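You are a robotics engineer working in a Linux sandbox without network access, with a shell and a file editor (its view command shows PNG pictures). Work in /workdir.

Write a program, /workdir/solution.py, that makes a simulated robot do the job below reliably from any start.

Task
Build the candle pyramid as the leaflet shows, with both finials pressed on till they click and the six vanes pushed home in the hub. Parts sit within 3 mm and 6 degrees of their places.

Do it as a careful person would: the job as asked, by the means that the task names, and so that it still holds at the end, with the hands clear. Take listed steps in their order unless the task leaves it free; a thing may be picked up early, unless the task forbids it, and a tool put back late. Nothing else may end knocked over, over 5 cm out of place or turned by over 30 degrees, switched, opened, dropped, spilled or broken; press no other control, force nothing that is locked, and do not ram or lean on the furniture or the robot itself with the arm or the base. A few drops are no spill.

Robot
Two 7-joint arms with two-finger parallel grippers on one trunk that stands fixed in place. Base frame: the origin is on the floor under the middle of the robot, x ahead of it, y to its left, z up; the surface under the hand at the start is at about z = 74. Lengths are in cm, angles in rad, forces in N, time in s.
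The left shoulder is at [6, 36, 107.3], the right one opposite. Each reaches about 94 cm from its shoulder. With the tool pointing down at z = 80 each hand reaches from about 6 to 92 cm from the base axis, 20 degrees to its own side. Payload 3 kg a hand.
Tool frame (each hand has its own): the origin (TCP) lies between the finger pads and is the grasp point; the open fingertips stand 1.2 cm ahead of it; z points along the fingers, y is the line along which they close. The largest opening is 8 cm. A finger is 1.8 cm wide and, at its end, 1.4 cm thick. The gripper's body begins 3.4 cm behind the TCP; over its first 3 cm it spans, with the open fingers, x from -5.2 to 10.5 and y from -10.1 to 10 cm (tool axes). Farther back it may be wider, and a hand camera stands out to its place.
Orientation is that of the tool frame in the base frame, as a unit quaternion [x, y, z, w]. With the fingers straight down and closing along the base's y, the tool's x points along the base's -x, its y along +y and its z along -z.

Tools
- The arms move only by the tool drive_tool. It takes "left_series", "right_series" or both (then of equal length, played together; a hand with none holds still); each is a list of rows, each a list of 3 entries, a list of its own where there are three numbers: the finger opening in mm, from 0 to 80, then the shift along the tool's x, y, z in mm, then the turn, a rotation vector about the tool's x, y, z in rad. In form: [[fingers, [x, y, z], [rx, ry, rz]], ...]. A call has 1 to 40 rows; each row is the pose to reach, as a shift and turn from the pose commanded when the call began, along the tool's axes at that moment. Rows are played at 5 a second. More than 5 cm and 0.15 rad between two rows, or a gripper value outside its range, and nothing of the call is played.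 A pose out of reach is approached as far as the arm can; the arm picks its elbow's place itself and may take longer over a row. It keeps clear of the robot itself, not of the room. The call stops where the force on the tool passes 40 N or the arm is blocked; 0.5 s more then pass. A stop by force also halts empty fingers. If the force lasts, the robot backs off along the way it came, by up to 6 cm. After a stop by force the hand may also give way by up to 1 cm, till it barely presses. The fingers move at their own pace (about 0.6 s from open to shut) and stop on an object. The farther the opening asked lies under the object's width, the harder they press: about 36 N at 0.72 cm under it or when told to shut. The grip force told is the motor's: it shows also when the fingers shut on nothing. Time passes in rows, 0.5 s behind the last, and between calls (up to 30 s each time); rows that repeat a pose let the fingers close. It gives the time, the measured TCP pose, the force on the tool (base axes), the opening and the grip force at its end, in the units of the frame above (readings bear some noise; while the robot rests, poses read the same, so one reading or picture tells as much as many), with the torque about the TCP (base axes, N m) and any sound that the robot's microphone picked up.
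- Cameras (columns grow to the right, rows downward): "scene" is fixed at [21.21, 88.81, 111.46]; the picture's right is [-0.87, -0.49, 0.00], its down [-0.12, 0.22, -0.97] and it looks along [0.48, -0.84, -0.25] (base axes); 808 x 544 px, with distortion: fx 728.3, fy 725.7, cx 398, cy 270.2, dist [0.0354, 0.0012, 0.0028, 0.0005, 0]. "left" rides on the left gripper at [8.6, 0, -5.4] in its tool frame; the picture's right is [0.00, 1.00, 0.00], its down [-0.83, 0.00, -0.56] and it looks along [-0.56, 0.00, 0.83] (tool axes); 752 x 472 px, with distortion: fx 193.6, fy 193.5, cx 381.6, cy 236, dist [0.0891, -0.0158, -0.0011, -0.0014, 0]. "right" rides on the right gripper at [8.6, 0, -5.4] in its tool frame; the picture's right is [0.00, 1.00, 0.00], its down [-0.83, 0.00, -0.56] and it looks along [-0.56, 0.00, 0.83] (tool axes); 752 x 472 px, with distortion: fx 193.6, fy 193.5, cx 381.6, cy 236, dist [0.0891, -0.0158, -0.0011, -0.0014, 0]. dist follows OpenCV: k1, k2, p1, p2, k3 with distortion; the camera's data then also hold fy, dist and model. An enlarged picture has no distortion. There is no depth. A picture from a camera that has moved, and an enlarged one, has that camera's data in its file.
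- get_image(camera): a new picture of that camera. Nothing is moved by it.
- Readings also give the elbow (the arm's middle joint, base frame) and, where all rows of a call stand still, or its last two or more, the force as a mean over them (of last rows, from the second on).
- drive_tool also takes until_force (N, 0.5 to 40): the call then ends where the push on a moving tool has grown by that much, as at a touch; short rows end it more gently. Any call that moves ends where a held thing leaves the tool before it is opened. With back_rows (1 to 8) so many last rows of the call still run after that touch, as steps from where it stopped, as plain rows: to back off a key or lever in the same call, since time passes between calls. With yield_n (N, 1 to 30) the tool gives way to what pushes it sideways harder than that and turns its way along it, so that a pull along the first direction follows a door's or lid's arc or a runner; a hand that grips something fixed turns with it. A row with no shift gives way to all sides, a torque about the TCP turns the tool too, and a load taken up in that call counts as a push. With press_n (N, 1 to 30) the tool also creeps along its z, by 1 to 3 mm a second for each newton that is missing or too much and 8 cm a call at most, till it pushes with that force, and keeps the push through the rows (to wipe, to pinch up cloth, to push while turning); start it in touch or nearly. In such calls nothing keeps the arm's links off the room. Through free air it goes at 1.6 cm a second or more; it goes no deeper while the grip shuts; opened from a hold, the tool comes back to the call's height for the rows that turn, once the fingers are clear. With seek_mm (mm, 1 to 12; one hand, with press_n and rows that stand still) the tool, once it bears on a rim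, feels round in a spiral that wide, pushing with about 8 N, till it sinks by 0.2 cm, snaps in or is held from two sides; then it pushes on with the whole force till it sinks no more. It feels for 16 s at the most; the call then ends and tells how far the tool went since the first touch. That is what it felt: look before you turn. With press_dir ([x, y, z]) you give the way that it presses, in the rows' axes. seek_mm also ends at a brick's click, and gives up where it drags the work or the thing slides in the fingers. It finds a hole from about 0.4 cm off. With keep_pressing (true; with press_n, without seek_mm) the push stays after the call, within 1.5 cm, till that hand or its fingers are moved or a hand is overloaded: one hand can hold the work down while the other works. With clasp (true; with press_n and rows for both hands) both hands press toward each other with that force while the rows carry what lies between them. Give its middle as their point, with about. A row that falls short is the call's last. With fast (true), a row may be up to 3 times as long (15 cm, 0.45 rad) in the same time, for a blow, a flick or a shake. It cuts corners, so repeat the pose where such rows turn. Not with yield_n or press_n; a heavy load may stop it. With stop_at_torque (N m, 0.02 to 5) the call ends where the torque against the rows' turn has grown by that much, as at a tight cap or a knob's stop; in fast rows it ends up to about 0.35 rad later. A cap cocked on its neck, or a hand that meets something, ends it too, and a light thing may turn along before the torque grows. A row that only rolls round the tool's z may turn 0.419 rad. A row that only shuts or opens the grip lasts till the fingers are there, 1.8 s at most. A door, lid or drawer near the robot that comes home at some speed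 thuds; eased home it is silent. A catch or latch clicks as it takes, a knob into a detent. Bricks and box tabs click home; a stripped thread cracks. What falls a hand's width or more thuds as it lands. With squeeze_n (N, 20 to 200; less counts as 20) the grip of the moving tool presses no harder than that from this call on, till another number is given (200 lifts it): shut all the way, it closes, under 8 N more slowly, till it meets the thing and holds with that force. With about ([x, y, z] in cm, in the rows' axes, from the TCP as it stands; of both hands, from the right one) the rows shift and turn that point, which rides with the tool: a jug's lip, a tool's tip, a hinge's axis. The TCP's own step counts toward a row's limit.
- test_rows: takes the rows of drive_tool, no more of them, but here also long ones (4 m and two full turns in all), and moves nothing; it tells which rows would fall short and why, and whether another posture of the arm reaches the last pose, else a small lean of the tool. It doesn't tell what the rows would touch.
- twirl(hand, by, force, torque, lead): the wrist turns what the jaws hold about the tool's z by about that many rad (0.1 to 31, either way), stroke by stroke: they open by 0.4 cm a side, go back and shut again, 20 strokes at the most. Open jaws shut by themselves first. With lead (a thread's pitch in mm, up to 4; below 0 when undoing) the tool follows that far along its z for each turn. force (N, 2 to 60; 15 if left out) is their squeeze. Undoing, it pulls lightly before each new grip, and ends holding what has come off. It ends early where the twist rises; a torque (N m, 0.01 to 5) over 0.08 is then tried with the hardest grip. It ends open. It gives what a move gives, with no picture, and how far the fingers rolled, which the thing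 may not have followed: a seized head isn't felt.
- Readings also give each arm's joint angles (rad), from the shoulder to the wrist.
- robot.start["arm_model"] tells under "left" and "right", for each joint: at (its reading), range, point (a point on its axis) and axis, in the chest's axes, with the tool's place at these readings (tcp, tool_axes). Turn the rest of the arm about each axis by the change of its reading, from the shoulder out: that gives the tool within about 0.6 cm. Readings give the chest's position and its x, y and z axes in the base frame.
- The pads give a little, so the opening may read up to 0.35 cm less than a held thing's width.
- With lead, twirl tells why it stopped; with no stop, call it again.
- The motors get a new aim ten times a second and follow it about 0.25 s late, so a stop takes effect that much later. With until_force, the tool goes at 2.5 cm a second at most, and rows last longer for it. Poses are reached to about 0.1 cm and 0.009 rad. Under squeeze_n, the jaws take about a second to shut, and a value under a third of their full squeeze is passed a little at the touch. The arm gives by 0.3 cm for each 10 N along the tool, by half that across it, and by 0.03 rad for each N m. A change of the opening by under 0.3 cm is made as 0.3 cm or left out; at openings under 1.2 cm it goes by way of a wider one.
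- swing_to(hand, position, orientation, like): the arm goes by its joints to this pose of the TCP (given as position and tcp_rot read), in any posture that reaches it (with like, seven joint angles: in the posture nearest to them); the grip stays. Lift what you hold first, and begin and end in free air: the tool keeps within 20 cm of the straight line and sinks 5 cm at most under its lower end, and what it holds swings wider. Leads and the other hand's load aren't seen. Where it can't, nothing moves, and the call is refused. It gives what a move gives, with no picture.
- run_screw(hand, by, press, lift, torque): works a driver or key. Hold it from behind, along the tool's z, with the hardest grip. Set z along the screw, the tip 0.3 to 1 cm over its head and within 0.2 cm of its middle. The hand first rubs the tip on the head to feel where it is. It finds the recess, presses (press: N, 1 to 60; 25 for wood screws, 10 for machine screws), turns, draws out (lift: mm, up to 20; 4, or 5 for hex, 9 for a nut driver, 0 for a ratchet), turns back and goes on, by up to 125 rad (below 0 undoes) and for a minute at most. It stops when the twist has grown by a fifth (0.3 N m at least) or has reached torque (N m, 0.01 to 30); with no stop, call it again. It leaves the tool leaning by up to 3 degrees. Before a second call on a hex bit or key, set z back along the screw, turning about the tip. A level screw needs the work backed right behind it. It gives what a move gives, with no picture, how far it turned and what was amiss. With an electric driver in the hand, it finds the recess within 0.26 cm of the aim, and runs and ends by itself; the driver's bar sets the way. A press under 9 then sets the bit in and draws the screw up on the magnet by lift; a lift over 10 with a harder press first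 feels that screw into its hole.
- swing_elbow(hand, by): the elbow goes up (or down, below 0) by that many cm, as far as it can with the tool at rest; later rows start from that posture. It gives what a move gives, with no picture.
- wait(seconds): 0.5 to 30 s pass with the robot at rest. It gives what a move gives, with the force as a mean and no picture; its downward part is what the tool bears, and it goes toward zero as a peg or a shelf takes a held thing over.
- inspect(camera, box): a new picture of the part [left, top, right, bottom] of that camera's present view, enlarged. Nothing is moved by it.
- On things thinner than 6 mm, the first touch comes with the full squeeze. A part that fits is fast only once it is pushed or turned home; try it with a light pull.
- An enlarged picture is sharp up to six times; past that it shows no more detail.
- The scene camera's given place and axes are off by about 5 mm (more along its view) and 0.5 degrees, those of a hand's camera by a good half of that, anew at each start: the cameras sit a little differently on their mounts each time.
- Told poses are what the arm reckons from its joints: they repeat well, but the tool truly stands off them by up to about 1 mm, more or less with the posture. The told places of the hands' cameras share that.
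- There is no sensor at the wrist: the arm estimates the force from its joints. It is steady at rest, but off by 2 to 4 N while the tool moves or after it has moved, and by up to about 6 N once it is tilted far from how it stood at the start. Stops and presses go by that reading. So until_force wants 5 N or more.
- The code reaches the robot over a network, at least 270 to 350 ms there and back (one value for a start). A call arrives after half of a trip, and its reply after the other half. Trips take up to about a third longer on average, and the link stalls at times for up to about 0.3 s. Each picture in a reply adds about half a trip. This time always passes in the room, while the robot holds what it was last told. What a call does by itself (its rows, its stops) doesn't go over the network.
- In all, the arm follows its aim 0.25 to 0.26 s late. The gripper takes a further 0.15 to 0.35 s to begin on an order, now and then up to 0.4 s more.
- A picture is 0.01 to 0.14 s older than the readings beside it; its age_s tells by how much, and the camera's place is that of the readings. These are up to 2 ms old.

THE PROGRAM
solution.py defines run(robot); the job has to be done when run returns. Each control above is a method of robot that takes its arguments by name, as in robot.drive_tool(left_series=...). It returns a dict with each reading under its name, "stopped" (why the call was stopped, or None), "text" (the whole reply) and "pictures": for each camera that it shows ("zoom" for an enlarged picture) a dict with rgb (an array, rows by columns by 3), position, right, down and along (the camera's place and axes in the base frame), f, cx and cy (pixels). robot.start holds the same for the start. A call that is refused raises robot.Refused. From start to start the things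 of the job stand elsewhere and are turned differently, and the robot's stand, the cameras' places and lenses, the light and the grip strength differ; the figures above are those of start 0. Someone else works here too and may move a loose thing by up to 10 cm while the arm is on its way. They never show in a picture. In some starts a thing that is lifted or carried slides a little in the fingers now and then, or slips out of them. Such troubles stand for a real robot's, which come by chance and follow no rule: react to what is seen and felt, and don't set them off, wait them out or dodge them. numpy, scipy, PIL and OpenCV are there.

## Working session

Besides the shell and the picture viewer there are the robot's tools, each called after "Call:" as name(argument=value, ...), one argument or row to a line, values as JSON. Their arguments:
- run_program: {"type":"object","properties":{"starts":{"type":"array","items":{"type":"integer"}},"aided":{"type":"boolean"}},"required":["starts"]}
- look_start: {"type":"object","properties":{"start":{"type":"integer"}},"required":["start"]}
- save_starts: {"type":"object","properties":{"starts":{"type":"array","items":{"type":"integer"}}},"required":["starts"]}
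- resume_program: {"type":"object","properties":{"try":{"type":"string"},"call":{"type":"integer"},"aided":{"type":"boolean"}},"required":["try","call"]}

Start 0 reads:
time: 0.0
left_position: [64.71, 14.19, 98.77]
left_tcp_rot: [0.0, 1.0, 0.0, 0.0]
left_ft_force: [0.0, 0.0, 0.0]
left_ft_torque: [0.0, 0.0, 0.0]
left_finger_gap: 8.0
left_finger_force: 0.1
left_joint angles: [0.265, 0.318, 0.098, 1.866, -0.037, 0.96, 0.38]
left_elbow: [22.8, 30.58, 134.8]
right_position: [42.7, -30.18, 99.15]
right_tcp_rot: [0.002, 1.0, 0.0, -0.001]
right_ft_force: [0.0, 0.0, 0.0]
right_ft_torque: [0.0, 0.0, 0.0]
right_finger_gap: 8.0
right_finger_force: 0.1
right_joint angles: [0.087, -0.431, 0.073, 2.733, 0.042, 0.838, 0.127]
right_elbow: [0.29, -35.89, 139.49]
chest position: [-0.0, -0.0, 107.3]
chest axes: [[1.0, -0.0002, 0.0], [0.0002, 1.0, 0.0], [0.0, 0.0, 1.0]]
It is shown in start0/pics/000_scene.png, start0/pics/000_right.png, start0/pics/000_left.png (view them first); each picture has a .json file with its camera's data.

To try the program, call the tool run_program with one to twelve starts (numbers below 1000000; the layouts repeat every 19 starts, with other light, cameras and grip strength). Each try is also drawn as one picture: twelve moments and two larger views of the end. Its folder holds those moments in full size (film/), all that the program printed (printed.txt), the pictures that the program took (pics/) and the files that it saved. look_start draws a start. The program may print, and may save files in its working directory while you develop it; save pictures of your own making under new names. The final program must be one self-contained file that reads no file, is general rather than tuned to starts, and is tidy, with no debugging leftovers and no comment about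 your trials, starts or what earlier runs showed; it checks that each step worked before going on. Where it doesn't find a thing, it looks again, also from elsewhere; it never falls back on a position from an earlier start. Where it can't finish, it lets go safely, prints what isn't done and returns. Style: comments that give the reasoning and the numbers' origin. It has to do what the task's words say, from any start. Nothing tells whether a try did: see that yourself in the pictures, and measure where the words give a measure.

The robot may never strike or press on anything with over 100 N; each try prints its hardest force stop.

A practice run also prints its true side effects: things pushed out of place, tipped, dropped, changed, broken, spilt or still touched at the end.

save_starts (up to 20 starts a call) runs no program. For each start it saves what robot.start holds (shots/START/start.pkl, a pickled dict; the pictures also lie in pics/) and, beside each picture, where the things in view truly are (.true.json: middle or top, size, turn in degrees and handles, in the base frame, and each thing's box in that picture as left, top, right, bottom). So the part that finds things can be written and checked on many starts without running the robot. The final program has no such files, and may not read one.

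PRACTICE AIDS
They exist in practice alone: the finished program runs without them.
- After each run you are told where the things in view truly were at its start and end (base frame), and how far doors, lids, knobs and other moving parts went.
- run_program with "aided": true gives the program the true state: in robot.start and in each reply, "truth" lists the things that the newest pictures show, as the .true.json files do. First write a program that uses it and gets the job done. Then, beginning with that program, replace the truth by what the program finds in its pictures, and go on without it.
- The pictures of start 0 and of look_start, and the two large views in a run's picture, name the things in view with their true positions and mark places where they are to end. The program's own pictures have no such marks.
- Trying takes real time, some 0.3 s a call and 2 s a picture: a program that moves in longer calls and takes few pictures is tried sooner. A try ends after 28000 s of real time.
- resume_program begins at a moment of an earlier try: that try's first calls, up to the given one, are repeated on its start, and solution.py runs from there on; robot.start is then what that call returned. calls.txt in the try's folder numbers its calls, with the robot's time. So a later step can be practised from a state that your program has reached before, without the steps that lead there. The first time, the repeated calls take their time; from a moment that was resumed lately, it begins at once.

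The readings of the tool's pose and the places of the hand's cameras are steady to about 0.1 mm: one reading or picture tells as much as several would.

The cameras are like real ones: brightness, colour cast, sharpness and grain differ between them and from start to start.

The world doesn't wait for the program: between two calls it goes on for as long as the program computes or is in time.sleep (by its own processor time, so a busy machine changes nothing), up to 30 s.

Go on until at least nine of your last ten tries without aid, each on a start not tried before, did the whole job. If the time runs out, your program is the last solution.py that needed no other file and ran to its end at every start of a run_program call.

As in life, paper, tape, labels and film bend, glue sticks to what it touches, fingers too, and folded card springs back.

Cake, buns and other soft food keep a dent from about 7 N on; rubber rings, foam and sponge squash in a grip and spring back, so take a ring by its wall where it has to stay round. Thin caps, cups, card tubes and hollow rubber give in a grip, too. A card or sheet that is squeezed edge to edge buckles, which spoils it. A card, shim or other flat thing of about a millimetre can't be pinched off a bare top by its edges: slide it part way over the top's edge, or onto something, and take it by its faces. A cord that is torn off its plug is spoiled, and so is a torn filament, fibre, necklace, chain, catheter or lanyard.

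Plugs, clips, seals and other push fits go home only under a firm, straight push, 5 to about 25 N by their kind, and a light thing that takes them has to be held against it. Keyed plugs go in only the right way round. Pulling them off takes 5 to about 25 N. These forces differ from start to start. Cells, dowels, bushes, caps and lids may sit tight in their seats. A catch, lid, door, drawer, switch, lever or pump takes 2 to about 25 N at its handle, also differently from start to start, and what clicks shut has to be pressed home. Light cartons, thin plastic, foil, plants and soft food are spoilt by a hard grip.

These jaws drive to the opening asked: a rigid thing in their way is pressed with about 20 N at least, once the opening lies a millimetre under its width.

```bash
cd /workdir; ls -laR . | head -50; cat start0/pics/*.json; nproc; free -g; python3 -V
```

```text
.:
total 16
drwxr-xr-x  4 agent agent 4096 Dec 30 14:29 .
drwxr-xr-x 22 root  root  4096 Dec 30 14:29 ..
drwxr-xr-x  2 agent agent 4096 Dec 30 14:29 pics
drwxr-xr-x  3 agent agent 4096 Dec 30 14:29 start0

./pics:
total 8
drwxr-xr-x 2 agent agent 4096 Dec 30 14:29 .
drwxr-xr-x 4 agent agent 4096 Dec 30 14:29 ..

./start0:
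total 12
drwxr-xr-x 3 agent agent 4096 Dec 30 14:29 .
drwxr-xr-x 4 agent agent 4096 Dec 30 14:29 ..
drwxr-xr-x 2 agent agent 4096 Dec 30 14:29 pics

./start0/pics:
total 1564
drwxr-xr-x 2 agent agent   4096 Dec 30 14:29 .
drwxr-xr-x 3 agent agent   4096 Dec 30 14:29 ..
-rw-r--r-- 1 agent agent    274 Jan  1  1970 000_left.json
-rw-r--r-- 1 agent agent 432221 Jan  1  1970 000_left.png
-rw-r--r-- 1 agent agent    276 Jan  1  1970 000_right.json
-rw-r--r-- 1 agent agent 478345 Jan  1  1970 000_right.png
-rw-r--r-- 1 agent agent    273 Jan  1  1970 000_scene.json
-rw-r--r-- 1 agent agent 667088 Jan  1  1970 000_scene.png
{"position": [56.14, 14.15, 104.17], "right": [-0.0027, 1.0, -0.0005], "down": [0.8271, 0.0025, 0.5621], "along": [0.5621, 0.0011, -0.8271], "f": 193.6, "cx": 381.6, "cy": 236.0, "fy": 193.5, "dist": [0.0891, -0.0158, -0.0011, -0.0014, 0], "model": "radial", "age_s": 0.048}{"position": [34.03, -30.09, 104.65], "right": [0.0012, 1.0, -0.0001], "down": [0.8276, -0.0009, 0.5613], "along": [0.5613, -0.0008, -0.8276], "f": 193.6, "cx": 381.6, "cy": 236.0, "fy": 193.5, "dist": [0.0891, -0.0158, -0.0011, -0.0014, 0], "model": "radial", "age_s": 0.034}{"position": [21.21, 88.81, 111.46], "right": [-0.8712, -0.4909, 0.0], "down": [-0.123, 0.2183, -0.9681], "along": [0.4753, -0.8434, -0.2506], "f": 728.3, "cx": 398.0, "cy": 270.2, "fy": 725.7, "dist": [0.0354, 0.0012, 0.0028, 0.0005, 0], "model": "radial", "age_s": 0.024}2
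               total        used        free      shared  buff/cache   available
Mem:               3           0           3           0           0           3
Swap:              0           0           0
Python 3.13.15
```

View /workdir/start0/pics/000_scene.png

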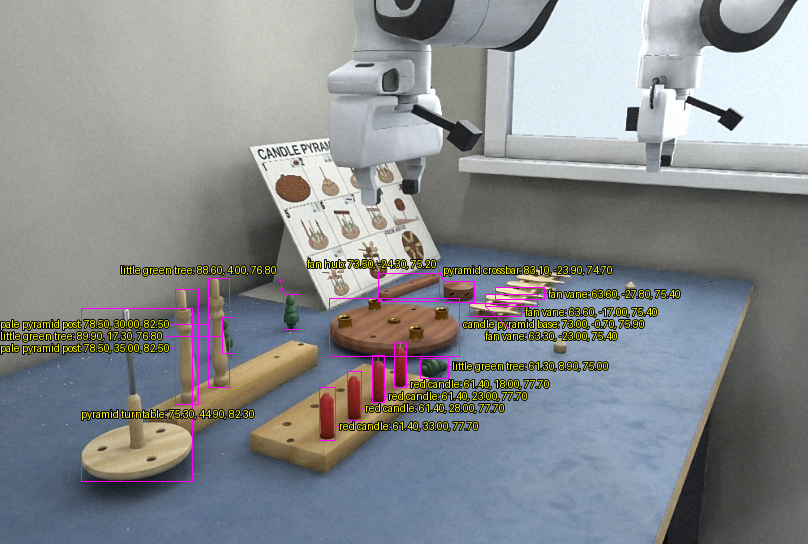

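View /workdir/start0/pics/000_right.png

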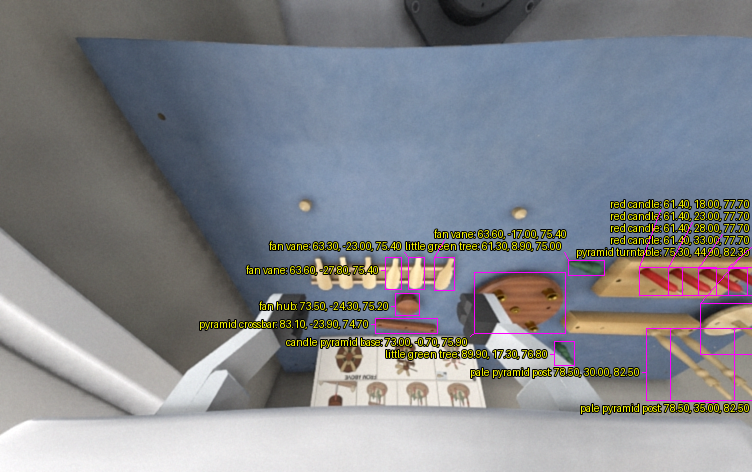

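View /workdir/start0/pics/000_left.png

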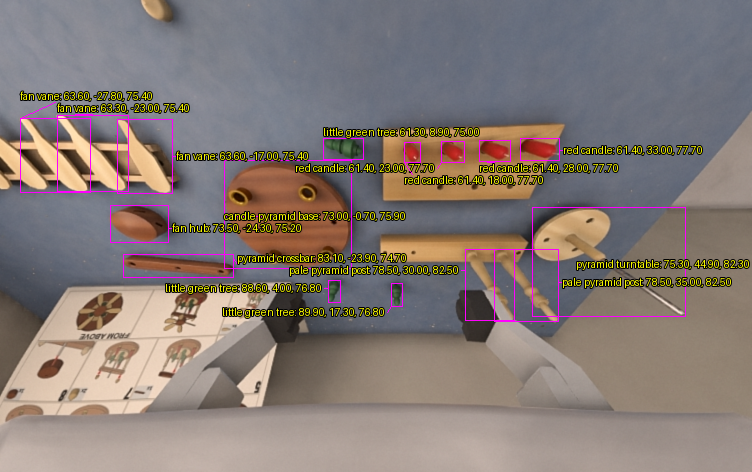

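Call:
save_starts(
  starts=[0,1,2,3,4,5,6,7,8,9,10,11,12,13,14,15,16,17,18],
)

```text
shots/0: start.pkl, pics/000_scene.true.json, pics/000_right.true.json, pics/000_left.true.json
shots/1: start.pkl, pics/000_scene.true.json, pics/000_right.true.json, pics/000_left.true.json
shots/2: start.pkl, pics/000_scene.true.json, pics/000_right.true.json, pics/000_left.true.json
shots/3: start.pkl, pics/000_scene.true.json, pics/000_right.true.json, pics/000_left.true.json
shots/4: start.pkl, pics/000_scene.true.json, pics/000_right.true.json, pics/000_left.true.json
shots/5: start.pkl, pics/000_scene.true.json, pics/000_right.true.json, pics/000_left.true.json
shots/6: start.pkl, pics/000_scene.true.json, pics/000_right.true.json, pics/000_left.true.json
shots/7: start.pkl, pics/000_scene.true.json, pics/000_right.true.json, pics/000_left.true.json
shots/8: start.pkl, pics/000_scene.true.json, pics/000_right.true.json, pics/000_left.true.json
shots/9: start.pkl, pics/000_scene.true.json, pics/000_right.true.json, pics/000_left.true.json
shots/10: start.pkl, pics/000_scene.true.json, pics/000_right.true.json, pics/000_left.true.json
shots/11: start.pkl, pics/000_scene.true.json, pics/000_right.true.json, pics/000_left.true.json
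shots/12: start.pkl, pics/000_scene.true.json, pics/000_right.true.json, pics/000_left.true.json
shots/13: start.pkl, pics/000_scene.true.json, pics/000_right.true.json, pics/000_left.true.json
shots/14: start.pkl, pics/000_scene.true.json, pics/000_right.true.json, pics/000_left.true.json
shots/15: start.pkl, pics/000_scene.true.json, pics/000_right.true.json, pics/000_left.true.json
shots/16: start.pkl, pics/000_scene.true.json, pics/000_right.true.json, pics/000_left.true.json
shots/17: start.pkl, pics/000_scene.true.json, pics/000_right.true.json, pics/000_left.true.json
shots/18: start.pkl, pics/000_scene.true.json, pics/000_right.true.json, pics/000_left.true.json
```

```bash
cd /workdir; ls -R shots/0; cat shots/0/pics/000_scene.true.json; echo; python3 -c "
import pickle
s=pickle.load(open('shots/0/start.pkl','rb'))
for k,v in s.items():
    if k=='pictures':
        for c,p in v.items(): print(c,{a:(b if a!='rgb' else b.shape) for a,b in p.items()})
    else: print(k,':',v)
"; pip list 2>/dev/null
```

```text
shots/0:
pics
start.pkl

shots/0/pics:
000_left.json
000_left.png
000_left.true.json
000_right.json
000_right.png
000_right.true.json
000_scene.json
000_scene.png
000_scene.true.json
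{"time_s": 0.0, "things": [{"name": "candle pyramid base", "centre": [73.0, -0.7, 75.9], "size": [19.0, 19.0, 3.8], "yaw": 95.0, "tilt": 0, "foot_top_z": [74.0, 77.8], "box": [329, 298, 459, 356]}, {"name": "pyramid turntable", "centre": [75.3, 44.9, 82.3], "size": [10.0, 10.0, 16.7], "yaw": -111.0, "tilt": 0, "foot_top_z": [74.0, 90.7], "box": [81, 308, 192, 481]}, {"name": "little green tree", "centre": [61.3, 8.9, 75.0], "size": [2.4, 2.4, 5.6], "yaw": 130.0, "tilt": 103, "foot_top_z": [72.9, 77.0], "box": [420, 358, 448, 378]}, {"name": "little green tree", "centre": [88.6, 4.0, 76.8], "size": [2.4, 2.4, 5.6], "yaw": 38.0, "tilt": 0, "foot_top_z": [74.0, 79.6], "box": [283, 294, 299, 329]}, {"name": "little green tree", "centre": [89.9, 17.3, 76.8], "size": [2.4, 2.4, 5.6], "yaw": 99.0, "tilt": 0, "foot_top_z": [74.0, 79.6], "box": [222, 317, 233, 353]}, {"name": "red candle", "centre": [61.4, 33.0, 77.7], "size": [1.4, 1.4, 5.8], "yaw": -90.0, "tilt": 0, "foot_top_z": [74.8, 80.6], "box": [319, 387, 335, 440]}, {"name": "red candle", "centre": [61.4, 28.0, 77.7], "size": [1.4, 1.4, 5.8], "yaw": -90.0, "tilt": 0, "foot_top_z": [74.8, 80.6], "box": [347, 371, 361, 420]}, {"name": "red candle", "centre": [61.4, 23.0, 77.7], "size": [1.4, 1.4, 5.8], "yaw": -90.0, "tilt": 0, "foot_top_z": [74.8, 80.6], "box": [372, 355, 384, 402]}, {"name": "red candle", "centre": [61.4, 18.0, 77.7], "size": [1.4, 1.4, 5.8], "yaw": -90.0, "tilt": 0, "foot_top_z": [74.8, 80.6], "box": [394, 342, 406, 387]}, {"name": "pale pyramid post", "centre": [78.5, 30.0, 82.5], "size": [1.8, 1.8, 14.1], "yaw": -90.0, "tilt": 0, "foot_top_z": [75.5, 89.6], "box": [208, 278, 229, 387]}, {"name": "pale pyramid post", "centre": [78.5, 35.0, 82.5], "size": [1.8, 1.8, 14.1], "yaw": -90.0, "tilt": 0, "foot_top_z":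 [75.5, 89.6], "box": [175, 289, 198, 404]}, {"name": "pyramid crossbar", "centre": [83.1, -23.9, 74.7], "size": [16.6, 2.2, 1.4], "yaw": 81.0, "tilt": 0, "foot_top_z": [74.0, 75.4], "box": [378, 273, 439, 301]}, {"name": "fan hub", "centre": [73.5, -24.3, 75.2], "size": [5.3, 5.4, 2.4], "yaw": -92.0, "tilt": 0, "foot_top_z": [74.0, 76.4], "box": [443, 281, 474, 302]}, {"name": "fan vane", "centre": [63.6, -17.0, 75.4], "size": [9.0, 2.9, 0.3], "yaw": -6.0, "tilt": 0, "foot_top_z": [75.2, 75.5], "box": [469, 303, 521, 316]}, {"name": "fan vane", "centre": [63.3, -23.0, 75.4], "size": [9.0, 2.9, 0.3], "yaw": 0.0, "tilt": 0, "foot_top_z": [75.2, 75.5], "box": [485, 294, 537, 306]}, {"name": "fan vane", "centre": [63.6, -27.8, 75.4], "size": [9.0, 2.9, 0.3], "yaw": -5.0, "tilt": 0, "foot_top_z": [75.2, 75.5], "box": [495, 287, 544, 299]}]}
stopped : None
text : time: 0.0
left_position: [64.71, 14.19, 98.77]
left_tcp_rot: [0.0, 1.0, 0.0, 0.0]
left_ft_force: [0.0, 0.0, 0.0]
left_ft_torque: [0.0, 0.0, 0.0]
left_finger_gap: 8.0
left_finger_force: 0.1
left_joint angles: [0.265, 0.318, 0.098, 1.866, -0.037, 0.96, 0.38]
left_elbow: [22.8, 30.58, 134.8]
right_position: [42.7, -30.18, 99.15]
right_tcp_rot: [0.002, 1.0, 0.0, -0.001]
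right_ft_force: [0.0, 0.0, 0.0]
right_ft_torque: [0.0, 0.0, 0.0]
right_finger_gap: 8.0
right_finger_force: 0.1
right_joint angles: [0.087, -0.431, 0.073, 2.733, 0.042, 0.838, 0.127]
right_elbow: [0.29, -35.89, 139.49]
chest position: [-0.0, -0.0, 107.3]
chest axes: [[1.0, -0.0002, 0.0], [0.0002, 1.0, 0.0], [0.0, 0.0, 1.0]]
time : 0.0
left_position : [64.71, 14.19, 98.77]
left_tcp_rot : [0.0, 1.0, 0.0, 0.0]
left_ft_force : [0.0, 0.0, 0.0]
left_ft_torque : [0.0, 0.0, 0.0]
left_finger_gap : 8.0
left_finger_force : 0.1
left_joint angles : [0.265, 0.318, 0.098, 1.866, -0.037, 0.96, 0.38]
left_elbow : [22.8, 30.58, 134.8]
right_position : [42.7, -30.18, 99.15]
right_tcp_rot : [0.002, 1.0, 0.0, -0.001]
right_ft_force : [0.0, 0.0, 0.0]
right_ft_torque : [0.0, 0.0, 0.0]
right_finger_gap : 8.0
right_finger_force : 0.1
right_joint angles : [0.087, -0.431, 0.073, 2.733, 0.042, 0.838, 0.127]
right_elbow : [0.29, -35.89, 139.49]
chest position : [-0.0, -0.0, 107.3]
chest axes : [[1.0, -0.0002, 0.0], [0.0002, 1.0, 0.0], [0.0, 0.0, 1.0]]
scene {'position': array([ 21.21,  88.81, 111.46]), 'right': array([-0.8712, -0.4909,  0.    ]), 'down': array([-0.123 ,  0.2183, -0.9681]), 'along': array([ 0.4753, -0.8434, -0.2506]), 'f': 728.3, 'cx': 398.0, 'cy': 270.2, 'fy': 725.7, 'dist': array([0.0354, 0.0012, 0.0028, 0.0005, 0.    ]), 'model': 'radial', 'age_s': 0.024, 'rgb': (544, 808, 3)}
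right {'position': array([ 34.03, -30.09, 104.65]), 'right': array([ 1.2e-03,  1.0e+00, -1.0e-04]), 'down': array([ 0.8276, -0.0009,  0.5613]), 'along': array([ 5.613e-01, -8.000e-04, -8.276e-01]), 'f': 193.6, 'cx': 381.6, 'cy': 236.0, 'fy': 193.5, 'dist': array([ 0.0891, -0.0158, -0.0011, -0.0014,  0.    ]), 'model': 'radial', 'age_s': 0.034, 'rgb': (472, 752, 3)}
left {'position': array([ 56.14,  14.15, 104.17]), 'right': array([-2.7e-03,  1.0e+00, -5.0e-04]), 'down': array([0.8271, 0.0025, 0.5621]), 'along': array([ 0.5621,  0.0011, -0.8271]), 'f': 193.6, 'cx': 381.6, 'cy': 236.0, 'fy': 193.5, 'dist': array([ 0.0891, -0.0158, -0.0011, -0.0014,  0.    ]), 'model': 'radial', 'age_s': 0.048, 'rgb': (472, 752, 3)}
arm_model : {'left': {'at': [0.26529, 0.31678, 0.09756, 1.86646, -0.03665, 0.95993, 0.38013], 'range': [[-2.86234, 2.86234], [-1.72788, 1.72788], [-2.86234, 2.86234], [0.10472, 3.03687], [-2.86234, 2.86234], [-0.57596, 3.12414], [-3.64774, 2.07694]], 'point': [[6.0, 36.0, 0.0], [6.0, 36.0, 0.0], [15.5, 33.42, 30.03], [22.82, 30.6, 27.47], [56.55, 17.48, 12.2], [56.55, 17.48, 12.2], [64.72, 14.22, 1.5]], 'axis': [[0.0, 0.0, -1.0], [0.2622, 0.965, 0.0], [-0.3007, 0.0817, -0.9502], [0.3503, 0.9361, -0.0304], [-0.761, 0.3034, 0.5735], [0.3702, 0.929, -0.0003], [0.0001, 0.0003, 1.0]], 'slides': [False, False, False, False, False, False, False], 'tcp': [64.72, 14.22, -8.5], 'tool_axes': [[-1.0, -0.001, 0.0001], [-0.001, 1.0, -0.0003], [-0.0001, -0.0003, -1.0]]}, 'right': {'at': [0.08692, -0.43057, 0.07313, 2.73406, 0.04119, 0.83863, 0.12828], 'range': [[-2.86234, 2.86234], [-1.72788, 1.72788], [-2.86234, 2.86234], [0.10472, 3.03687], [-2.86234, 2.86234], [-0.57596, 3.12414], [-3.64774, 2.07694]], 'point': [[6.0, -36.0, 0.0], [6.0, -36.0, 0.0], [-7.14, -37.15, 28.72],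 [0.26, -35.9, 32.15], [33.99, -31.28, 12.57], [33.99, -31.28, 12.57], [42.71, -30.18, 1.86]], 'axis': [[0.0, 0.0, 1.0], [-0.0868, 0.9962, 0.0], [-0.4158, -0.0362, 0.9087], [-0.1527, 0.9878, -0.0305], [0.7371, 0.0933, -0.6693], [-0.1254, 0.9921, 0.0002], [-0.0011, 0.0, -1.0]], 'slides': [False, False, False, False, False, False, False], 'tcp': [42.7, -30.18, -8.14], 'tool_axes': [[-1.0, 0.0024, 0.0011], [0.0024, 1.0, 0.0], [-0.0011, 0.0, -1.0]]}}
```

```bash
cd /workdir; cat > montage.py <<'E'
import sys,cv2,numpy as np
def montage(files,cols,scale=1.0,out='m.png',labels=None):
    ims=[cv2.imread(f) if isinstance(f,str) else f for f in files]
    ims=[cv2.resize(i,None,fx=scale,fy=scale,interpolation=cv2.INTER_AREA if scale<1 else cv2.INTER_CUBIC) for i in ims]
    h=max(i.shape[0] for i in ims); w=max(i.shape[1] for i in ims)
    rows=(len(ims)+cols-1)//cols
    M=np.zeros((rows*h,cols*w,3),np.uint8)
    for k,i in enumerate(ims):
        r,c=divmod(k,cols); M[r*h:r*h+i.shape[0],c*w:c*w+i.shape[1]]=i
        if labels: cv2.putText(M,str(labels[k]),(c*w+5,r*h+20),0,0.6,(0,255,255),2)
    cv2.imwrite(out,M)
E
mkdir -p tmp; python3 -c "
from montage import *
montage([f'shots/{i}/pics/000_scene.png' for i in range(0,6)],2,1,'tmp/a.png',list(range(0,6)))
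montage([f'shots/{i}/pics/000_scene.png' for i in range(6,12)],2,1,'tmp/b.png',list(range(6,12)))
montage([f'shots/{i}/pics/000_scene.png' for i in range(12,19)],2,0.9,'tmp/c.png',list(range(12,19)))
"
python3 - <<'E'
import json,pickle
for i in range(19):
    s=pickle.load(open(f'/workdir/shots/{i}/start.pkl','rb'))
    print('---',i,s['left_position'],s['right_position'],s['chest position'],s['scene']['position'] if 'scene' in s else s['pictures']['scene']['position'])
    seen={}
    for c in ['scene','left','right']:
        for t in json.load(open(f'/workdir/shots/{i}/pics/000_{c}.true.json'))['things']:
            seen[(t['name'],tuple(t['centre']))]=t
    for k in sorted(seen):
        t=seen[k]; print('  ',t['name'],t['centre'],t['size'],t['yaw'],t['tilt'])
    if i>=3: break
E
```

```text
--- 0 [64.71, 14.19, 98.77] [42.7, -30.18, 99.15] [-0.0, -0.0, 107.3] [ 21.21  88.81 111.46]
   candle pyramid base [73.0, -0.7, 75.9] [19.0, 19.0, 3.8] 95.0 0
   fan hub [73.5, -24.3, 75.2] [5.3, 5.4, 2.4] -92.0 0
   fan vane [63.3, -23.0, 75.4] [9.0, 2.9, 0.3] 0.0 0
   fan vane [63.6, -27.8, 75.4] [9.0, 2.9, 0.3] -5.0 0
   fan vane [63.6, -17.0, 75.4] [9.0, 2.9, 0.3] -6.0 0
   little green tree [61.3, 8.9, 75.0] [2.4, 2.4, 5.6] 130.0 103
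   little green tree [88.6, 4.0, 76.8] [2.4, 2.4, 5.6] 38.0 0
   little green tree [89.9, 17.3, 76.8] [2.4, 2.4, 5.6] 99.0 0
   pale pyramid post [78.5, 30.0, 82.5] [1.8, 1.8, 14.1] -90.0 0
   pale pyramid post [78.5, 35.0, 82.5] [1.8, 1.8, 14.1] -90.0 0
   pyramid crossbar [83.1, -23.9, 74.7] [16.6, 2.2, 1.4] 81.0 0
   pyramid turntable [75.3, 44.9, 82.3] [10.0, 10.0, 16.7] -111.0 0
   red candle [61.4, 18.0, 77.7] [1.4, 1.4, 5.8] -90.0 0
   red candle [61.4, 23.0, 77.7] [1.4, 1.4, 5.8] -90.0 0
   red candle [61.4, 28.0, 77.7] [1.4, 1.4, 5.8] -90.0 0
   red candle [61.4, 33.0, 77.7] [1.4, 1.4, 5.8] -90.0 0
--- 1 [54.53, 21.46, 100.81] [49.92, -20.4, 99.65] [0.0, -0.01, 107.3] [ 45.52 -12.49 190.02]
   candle pyramid base [79.4, 6.4, 75.9] [19.0, 19.0, 3.8] -9.0 0
   fan hub [77.6, -14.6, 75.2] [5.3, 5.4, 2.4] -87.0 0
   fan vane [68.3, -23.0, 75.4] [9.0, 2.9, 0.3] 0.0 0
   fan vane [68.3, -18.0, 75.4] [9.0, 2.9, 0.3] 0.0 0
   fan vane [68.3, -13.0, 75.4] [9.0, 2.9, 0.3] 0.0 0
   little green tree [60.4, 13.9, 76.8] [2.4, 2.4, 5.6] 136.0 0
   little green tree [64.2, 46.9, 76.8] [2.4, 2.4, 5.6] 73.0 0
   little green tree [77.7, 40.0, 76.8] [2.4, 2.4, 5.6] -60.0 0
   pale pyramid post [83.5, 35.0, 82.5] [1.8, 1.8, 14.1] -90.0 0
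   pale pyramid post [83.5, 40.0, 82.5] [1.8, 1.8, 14.1] -90.0 0
   pyramid crossbar [81.6, -36.8, 74.7] [16.6, 2.2, 1.4] -100.0 0
   pyramid turntable [75.3, 49.6, 82.3] [10.0, 10.0, 16.7] -24.0 0
   red candle [66.4, 23.0, 77.7] [1.4, 1.4, 5.8] -90.0 0
   red candle [66.4, 28.0, 77.7] [1.4, 1.4, 5.8] -90.0 0
   red candle [66.4, 33.0, 77.7] [1.4, 1.4, 5.8] -90.0 0
   red candle [66.4, 38.0, 77.7] [1.4, 1.4, 5.8] -90.0 0
--- 2 [58.48, 20.39, 101.2] [61.51, -30.49, 108.27] [-0.01, -0.01, 107.29] [ 17.75  83.77 113.57]
   candle pyramid base [56.8, 1.1, 75.9] [19.0, 19.0, 3.8] -79.0 0
   fan hub [69.8, -15.5, 75.2] [5.3, 5.4, 2.4] -100.0 0
   fan vane [53.3, -23.0, 75.4] [9.0, 2.9, 0.3] 0.0 0
   fan vane [53.3, -18.0, 75.4] [9.0, 2.9, 0.3] 0.0 0
   fan vane [57.2, -28.0, 75.2] [9.0, 2.9, 0.3] -4.0 14
   little green tree [42.2, 36.9, 76.8] [2.4, 2.4, 5.6] 75.0 0
   little green tree [42.7, 7.8, 76.8] [2.4, 2.4, 5.6] -97.0 0
   little green tree [55.5, 40.5, 76.8] [2.4, 2.4, 5.6] 101.0 0
   pale pyramid post [68.5, 30.0, 82.5] [1.8, 1.8, 14.1] -90.0 0
   pale pyramid post [68.5, 35.0, 82.5] [1.8, 1.8, 14.1] -90.0 0
   pyramid crossbar [67.9, -30.2, 74.7] [16.6, 2.2, 1.4] 100.0 0
   pyramid turntable [61.7, 20.4, 81.9] [10.0, 10.0, 16.7] -110.0 23
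   red candle [51.4, 18.0, 77.7] [1.4, 1.4, 5.8] -90.0 0
   red candle [51.4, 23.0, 77.7] [1.4, 1.4, 5.8] -90.0 0
   red candle [51.4, 28.0, 77.7] [1.4, 1.4, 5.8] -90.0 0
   red candle [51.4, 33.0, 77.7] [1.4, 1.4, 5.8] -90.0 0
--- 3 [56.47, 23.71, 107.7] [57.75, -27.34, 105.26] [0.0, 0.0, 107.3] [ 28.71  85.52 112.78]
   candle pyramid base [51.7, -0.5, 75.9] [19.0, 19.0, 3.8] -133.0 0
   fan hub [77.9, -17.7, 75.2] [5.3, 5.4, 2.4] -70.0 0
   fan vane [58.3, -28.0, 75.4] [9.0, 2.9, 0.3] 0.0 0
   fan vane [58.3, -23.0, 75.4] [9.0, 2.9, 0.3] 0.0 0
   fan vane [58.3, -18.0, 75.4] [9.0, 2.9, 0.3] 0.0 0
   little green tree [48.9, 37.9, 76.8] [2.4, 2.4, 5.6] -50.0 0
   little green tree [81.1, 38.1, 76.8] [2.4, 2.4, 5.6] -103.0 0
   little green tree [84.4, 12.5, 76.8] [2.4, 2.4, 5.6] -140.0 0
   pale pyramid post [73.5, 30.0, 82.5] [1.8, 1.8, 14.1] -90.0 0
   pale pyramid post [73.5, 35.0, 82.5] [1.8, 1.8, 14.1] -90.0 0
   pyramid crossbar [72.7, -29.5, 74.7] [16.6, 2.2, 1.4] 169.0 0
   pyramid turntable [73.4, 8.0, 82.3] [10.0, 10.0, 16.7] 54.0 0
   red candle [56.4, 18.0, 77.7] [1.4, 1.4, 5.8] -90.0 0
   red candle [56.4, 23.0, 77.7] [1.4, 1.4, 5.8] -90.0 0
   red candle [56.4, 28.0, 77.7] [1.4, 1.4, 5.8] -90.0 0
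   red candle [56.4, 33.0, 77.7] [1.4, 1.4, 5.8] -90.0 0
```

View /workdir/tmp/a.png

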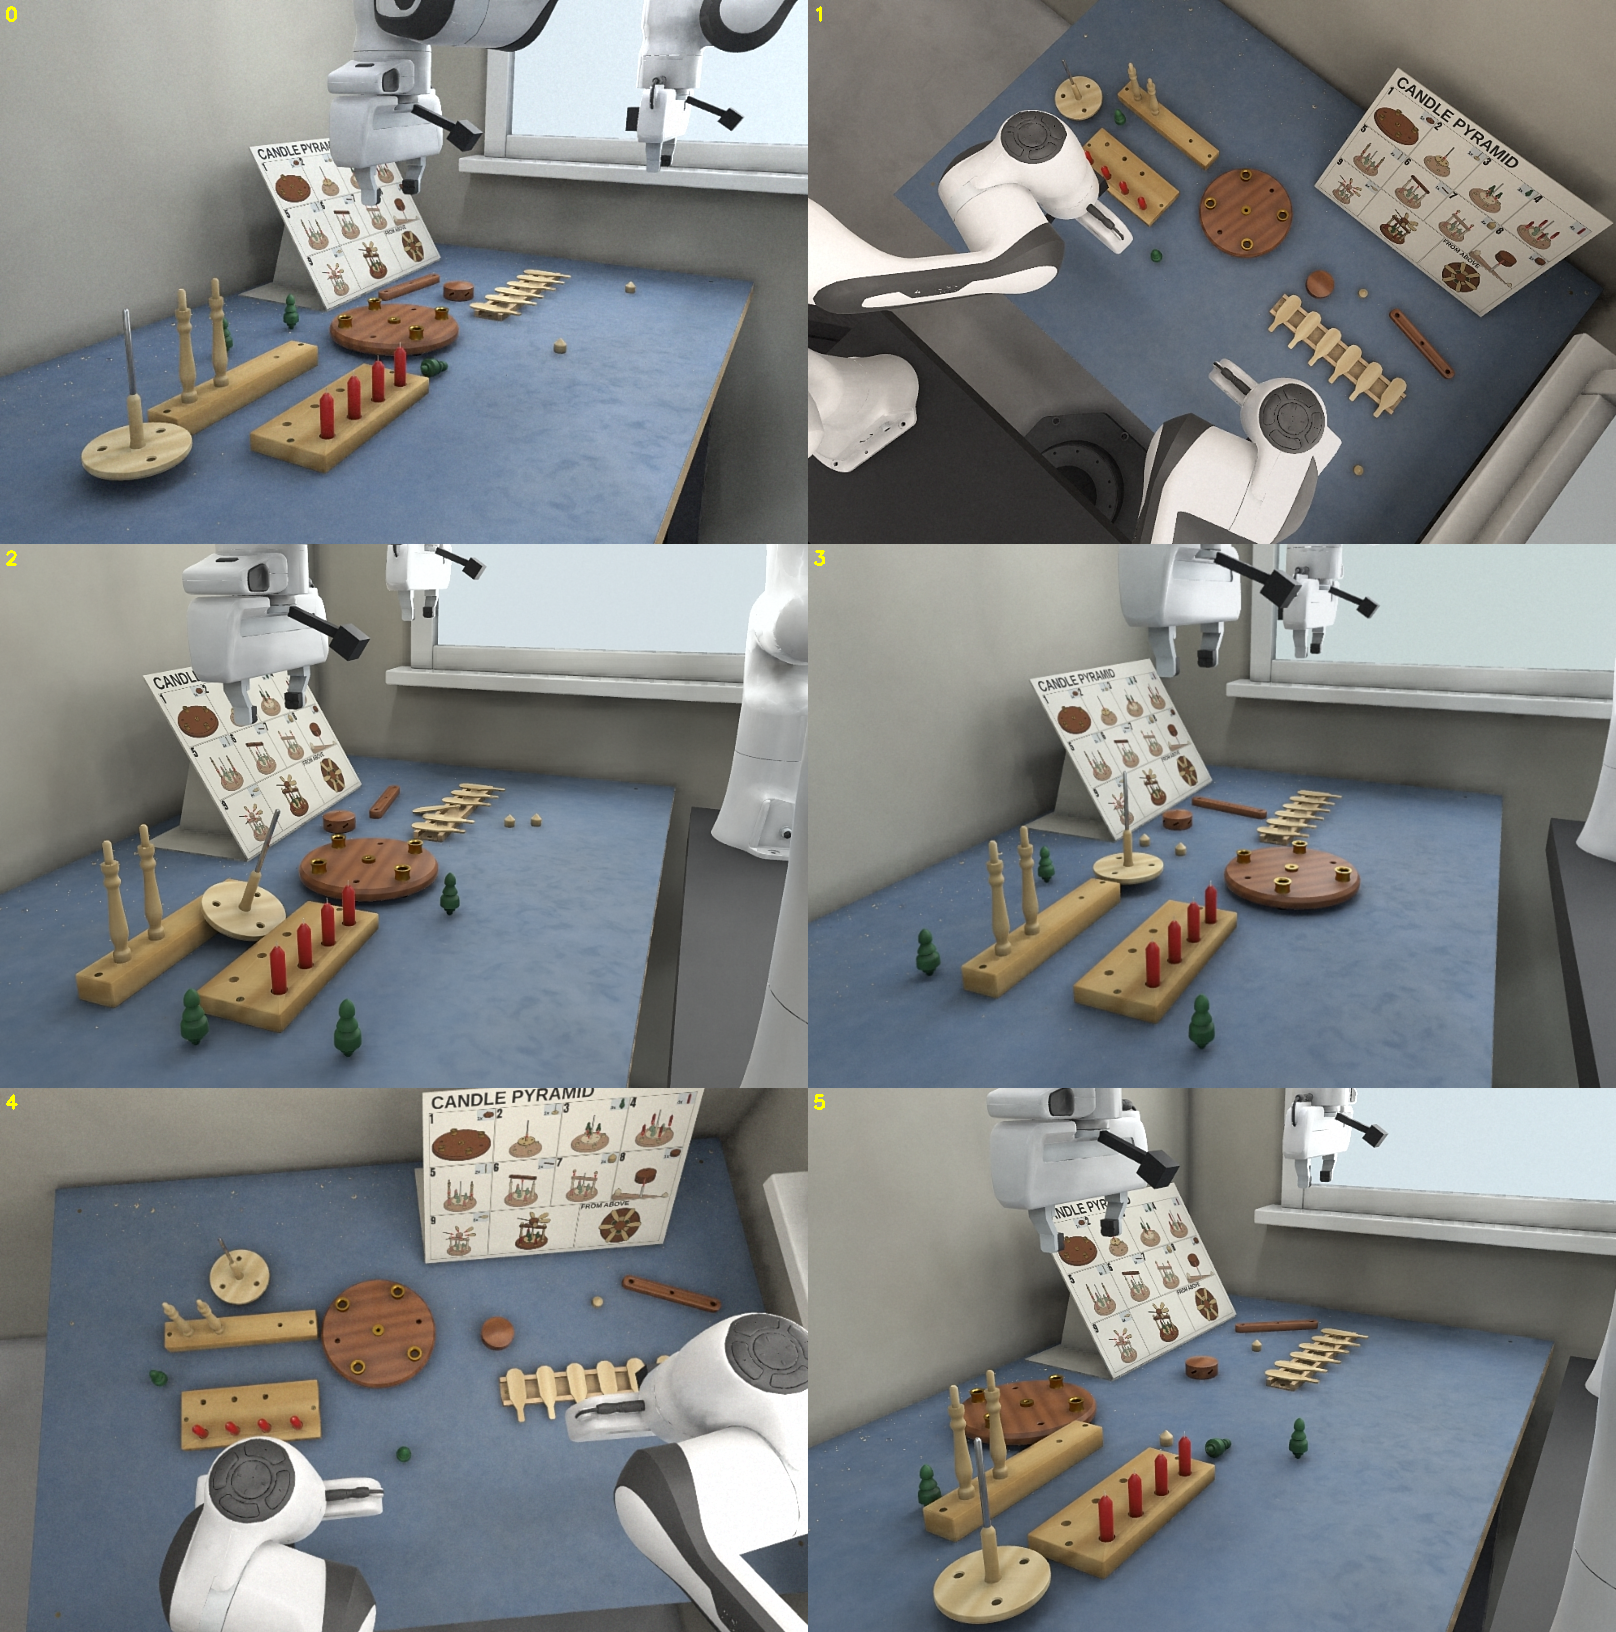

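View /workdir/tmp/b.png

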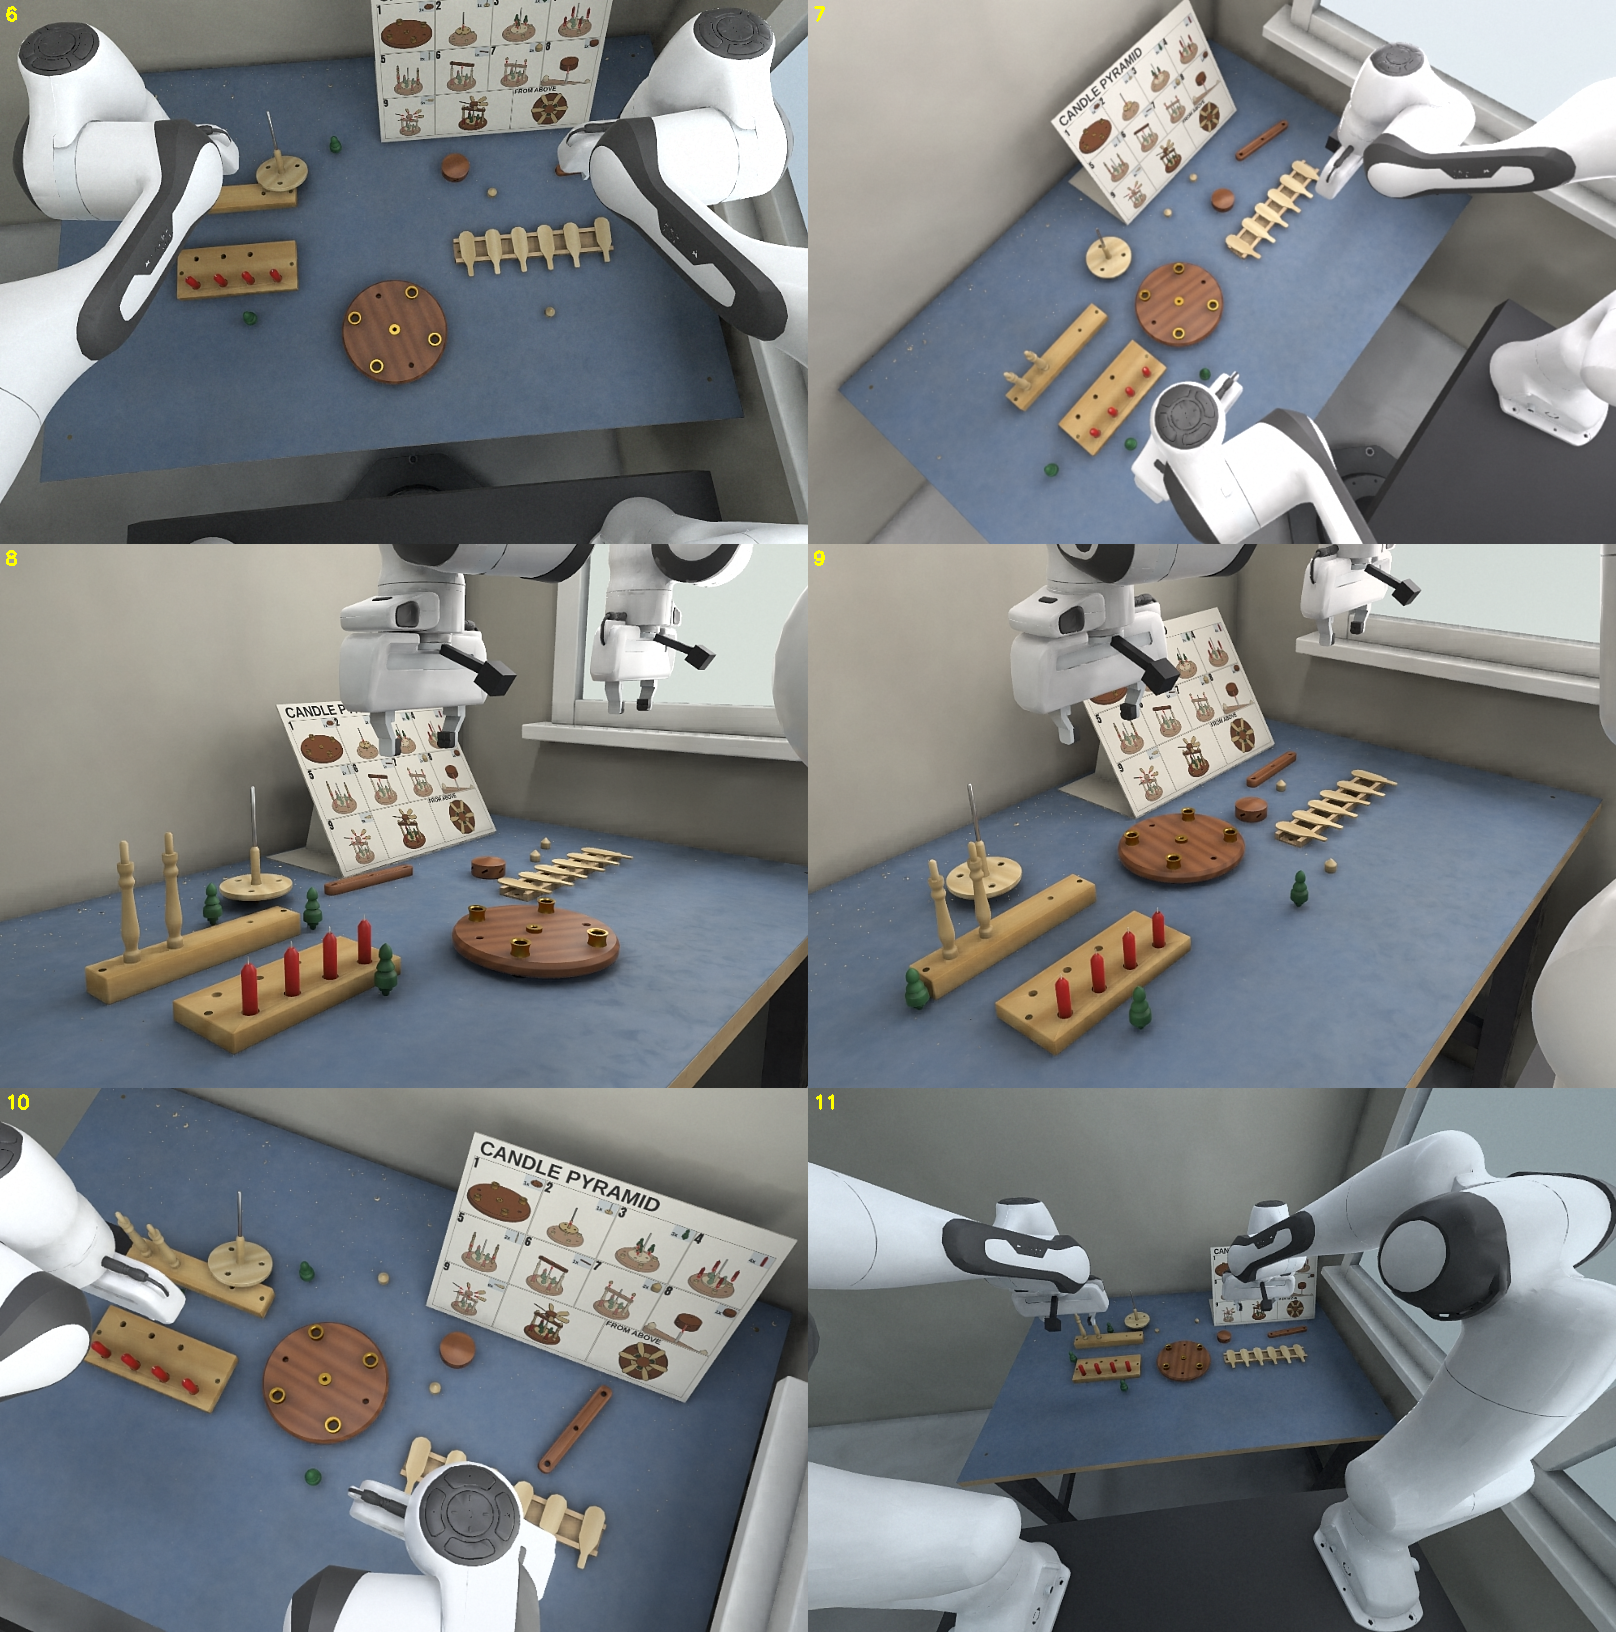

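View /workdir/tmp/c.png

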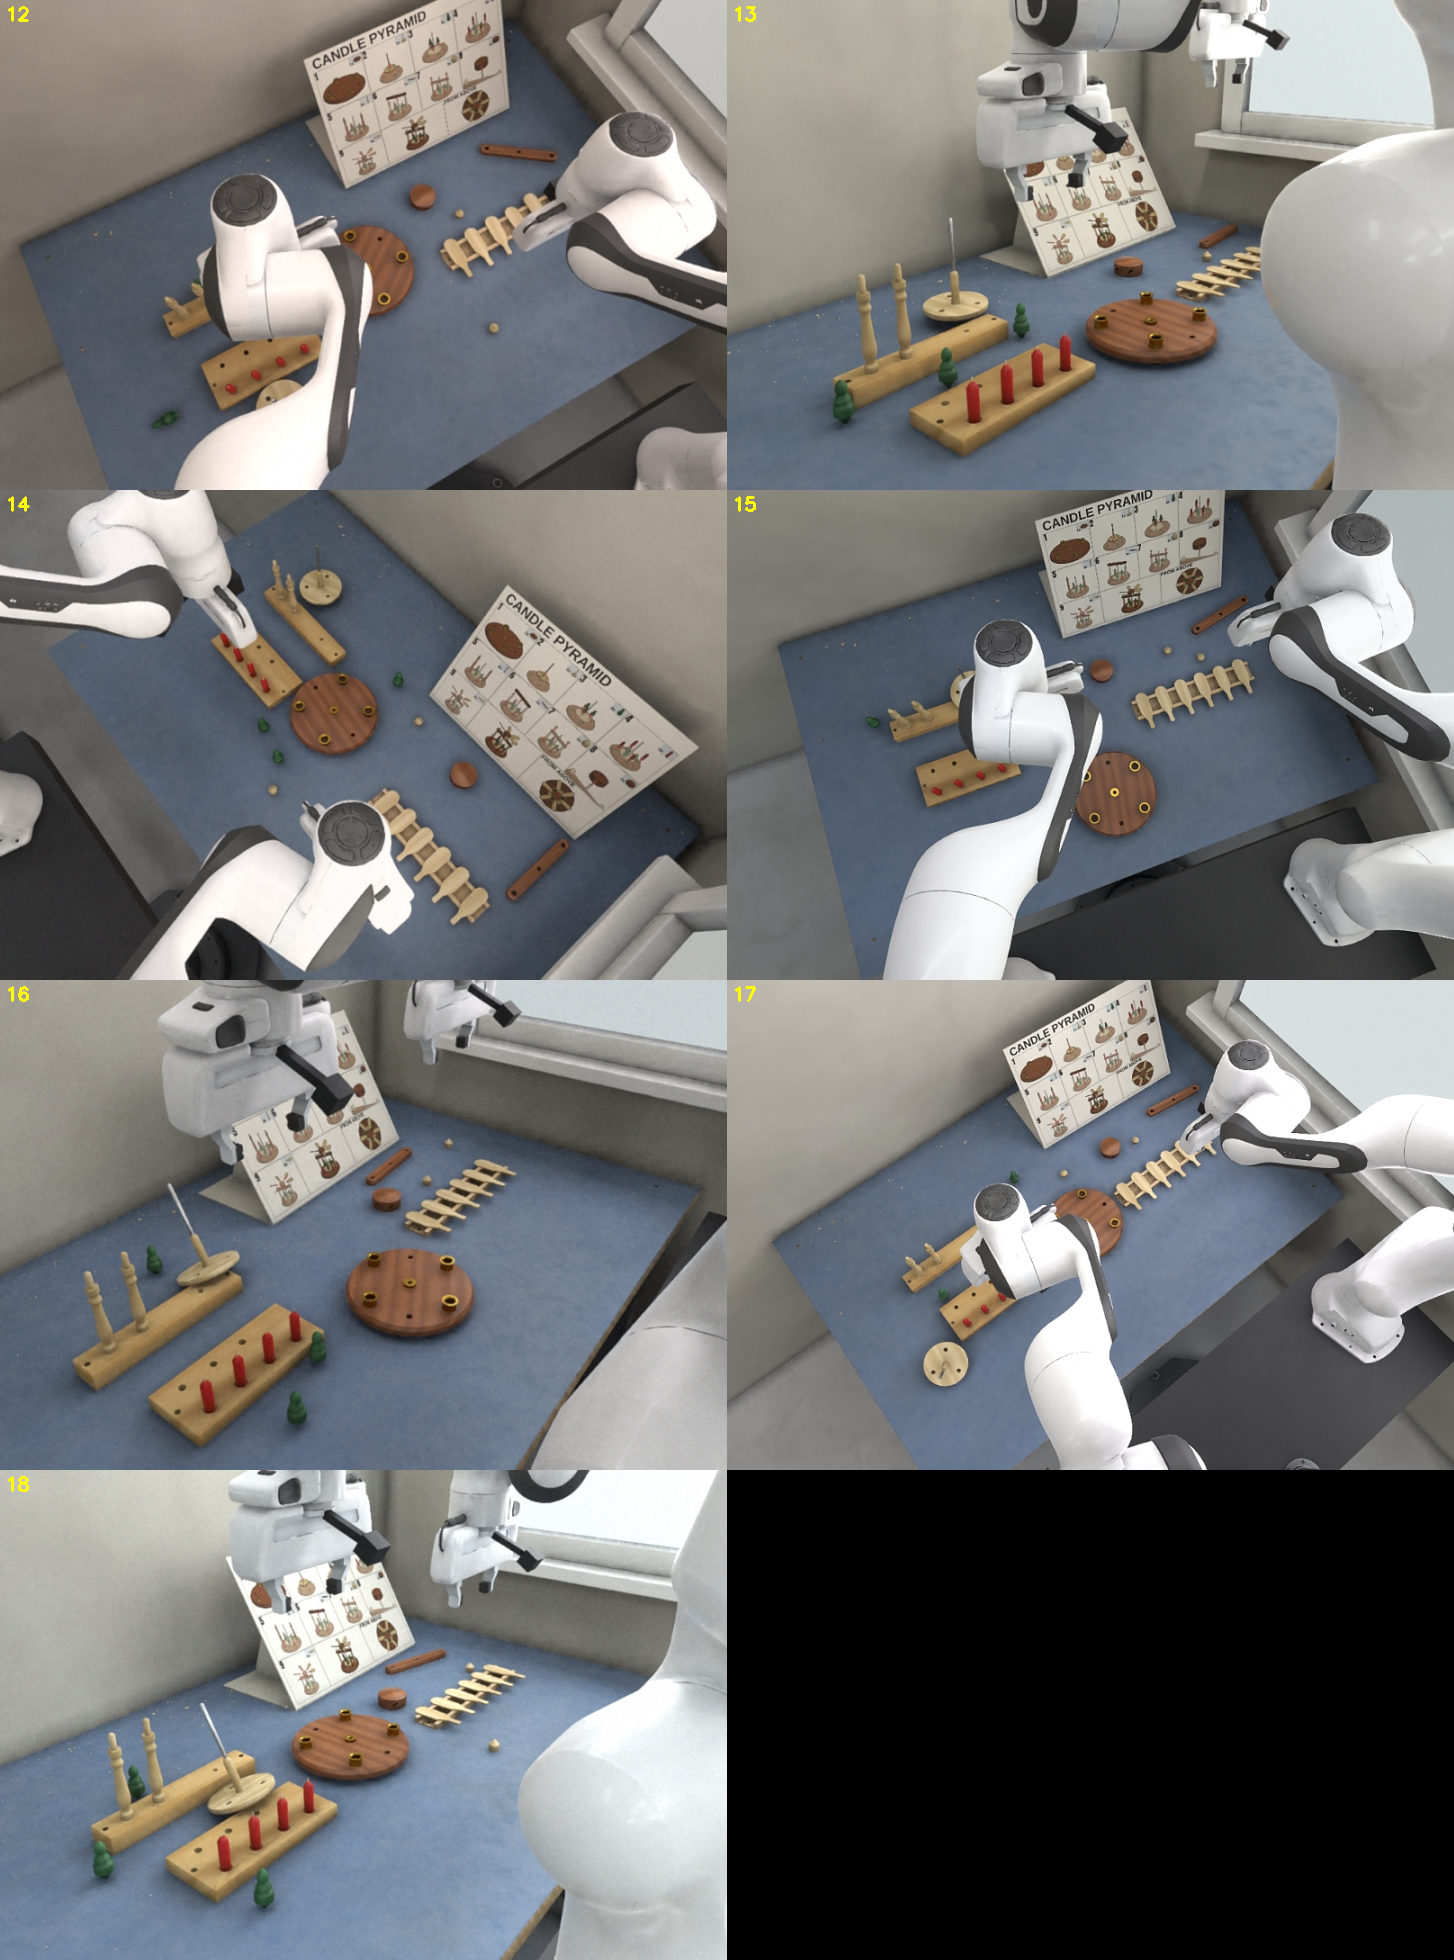

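```bash
cd /workdir; cat > solution.py <<'E'
import numpy as np, cv2, os, sys, time
def run(robot):
    print(os.getcwd(), os.listdir('.'), sys.version, os.cpu_count())
    print(dir(robot))
    print(robot.start.get('truth'))
    for k,b in enumerate([[415,0,720,180],[420,10,570,110],[560,0,710,100],[420,80,570,180],[550,70,700,170]]):
        r=robot.inspect(camera='scene',box=b)
        z=r['pictures']['zoom']
        print({a:(b if a!='rgb' else b.shape) for a,b in z.items()}, r['text'])
E
```

```text
(no output)
```

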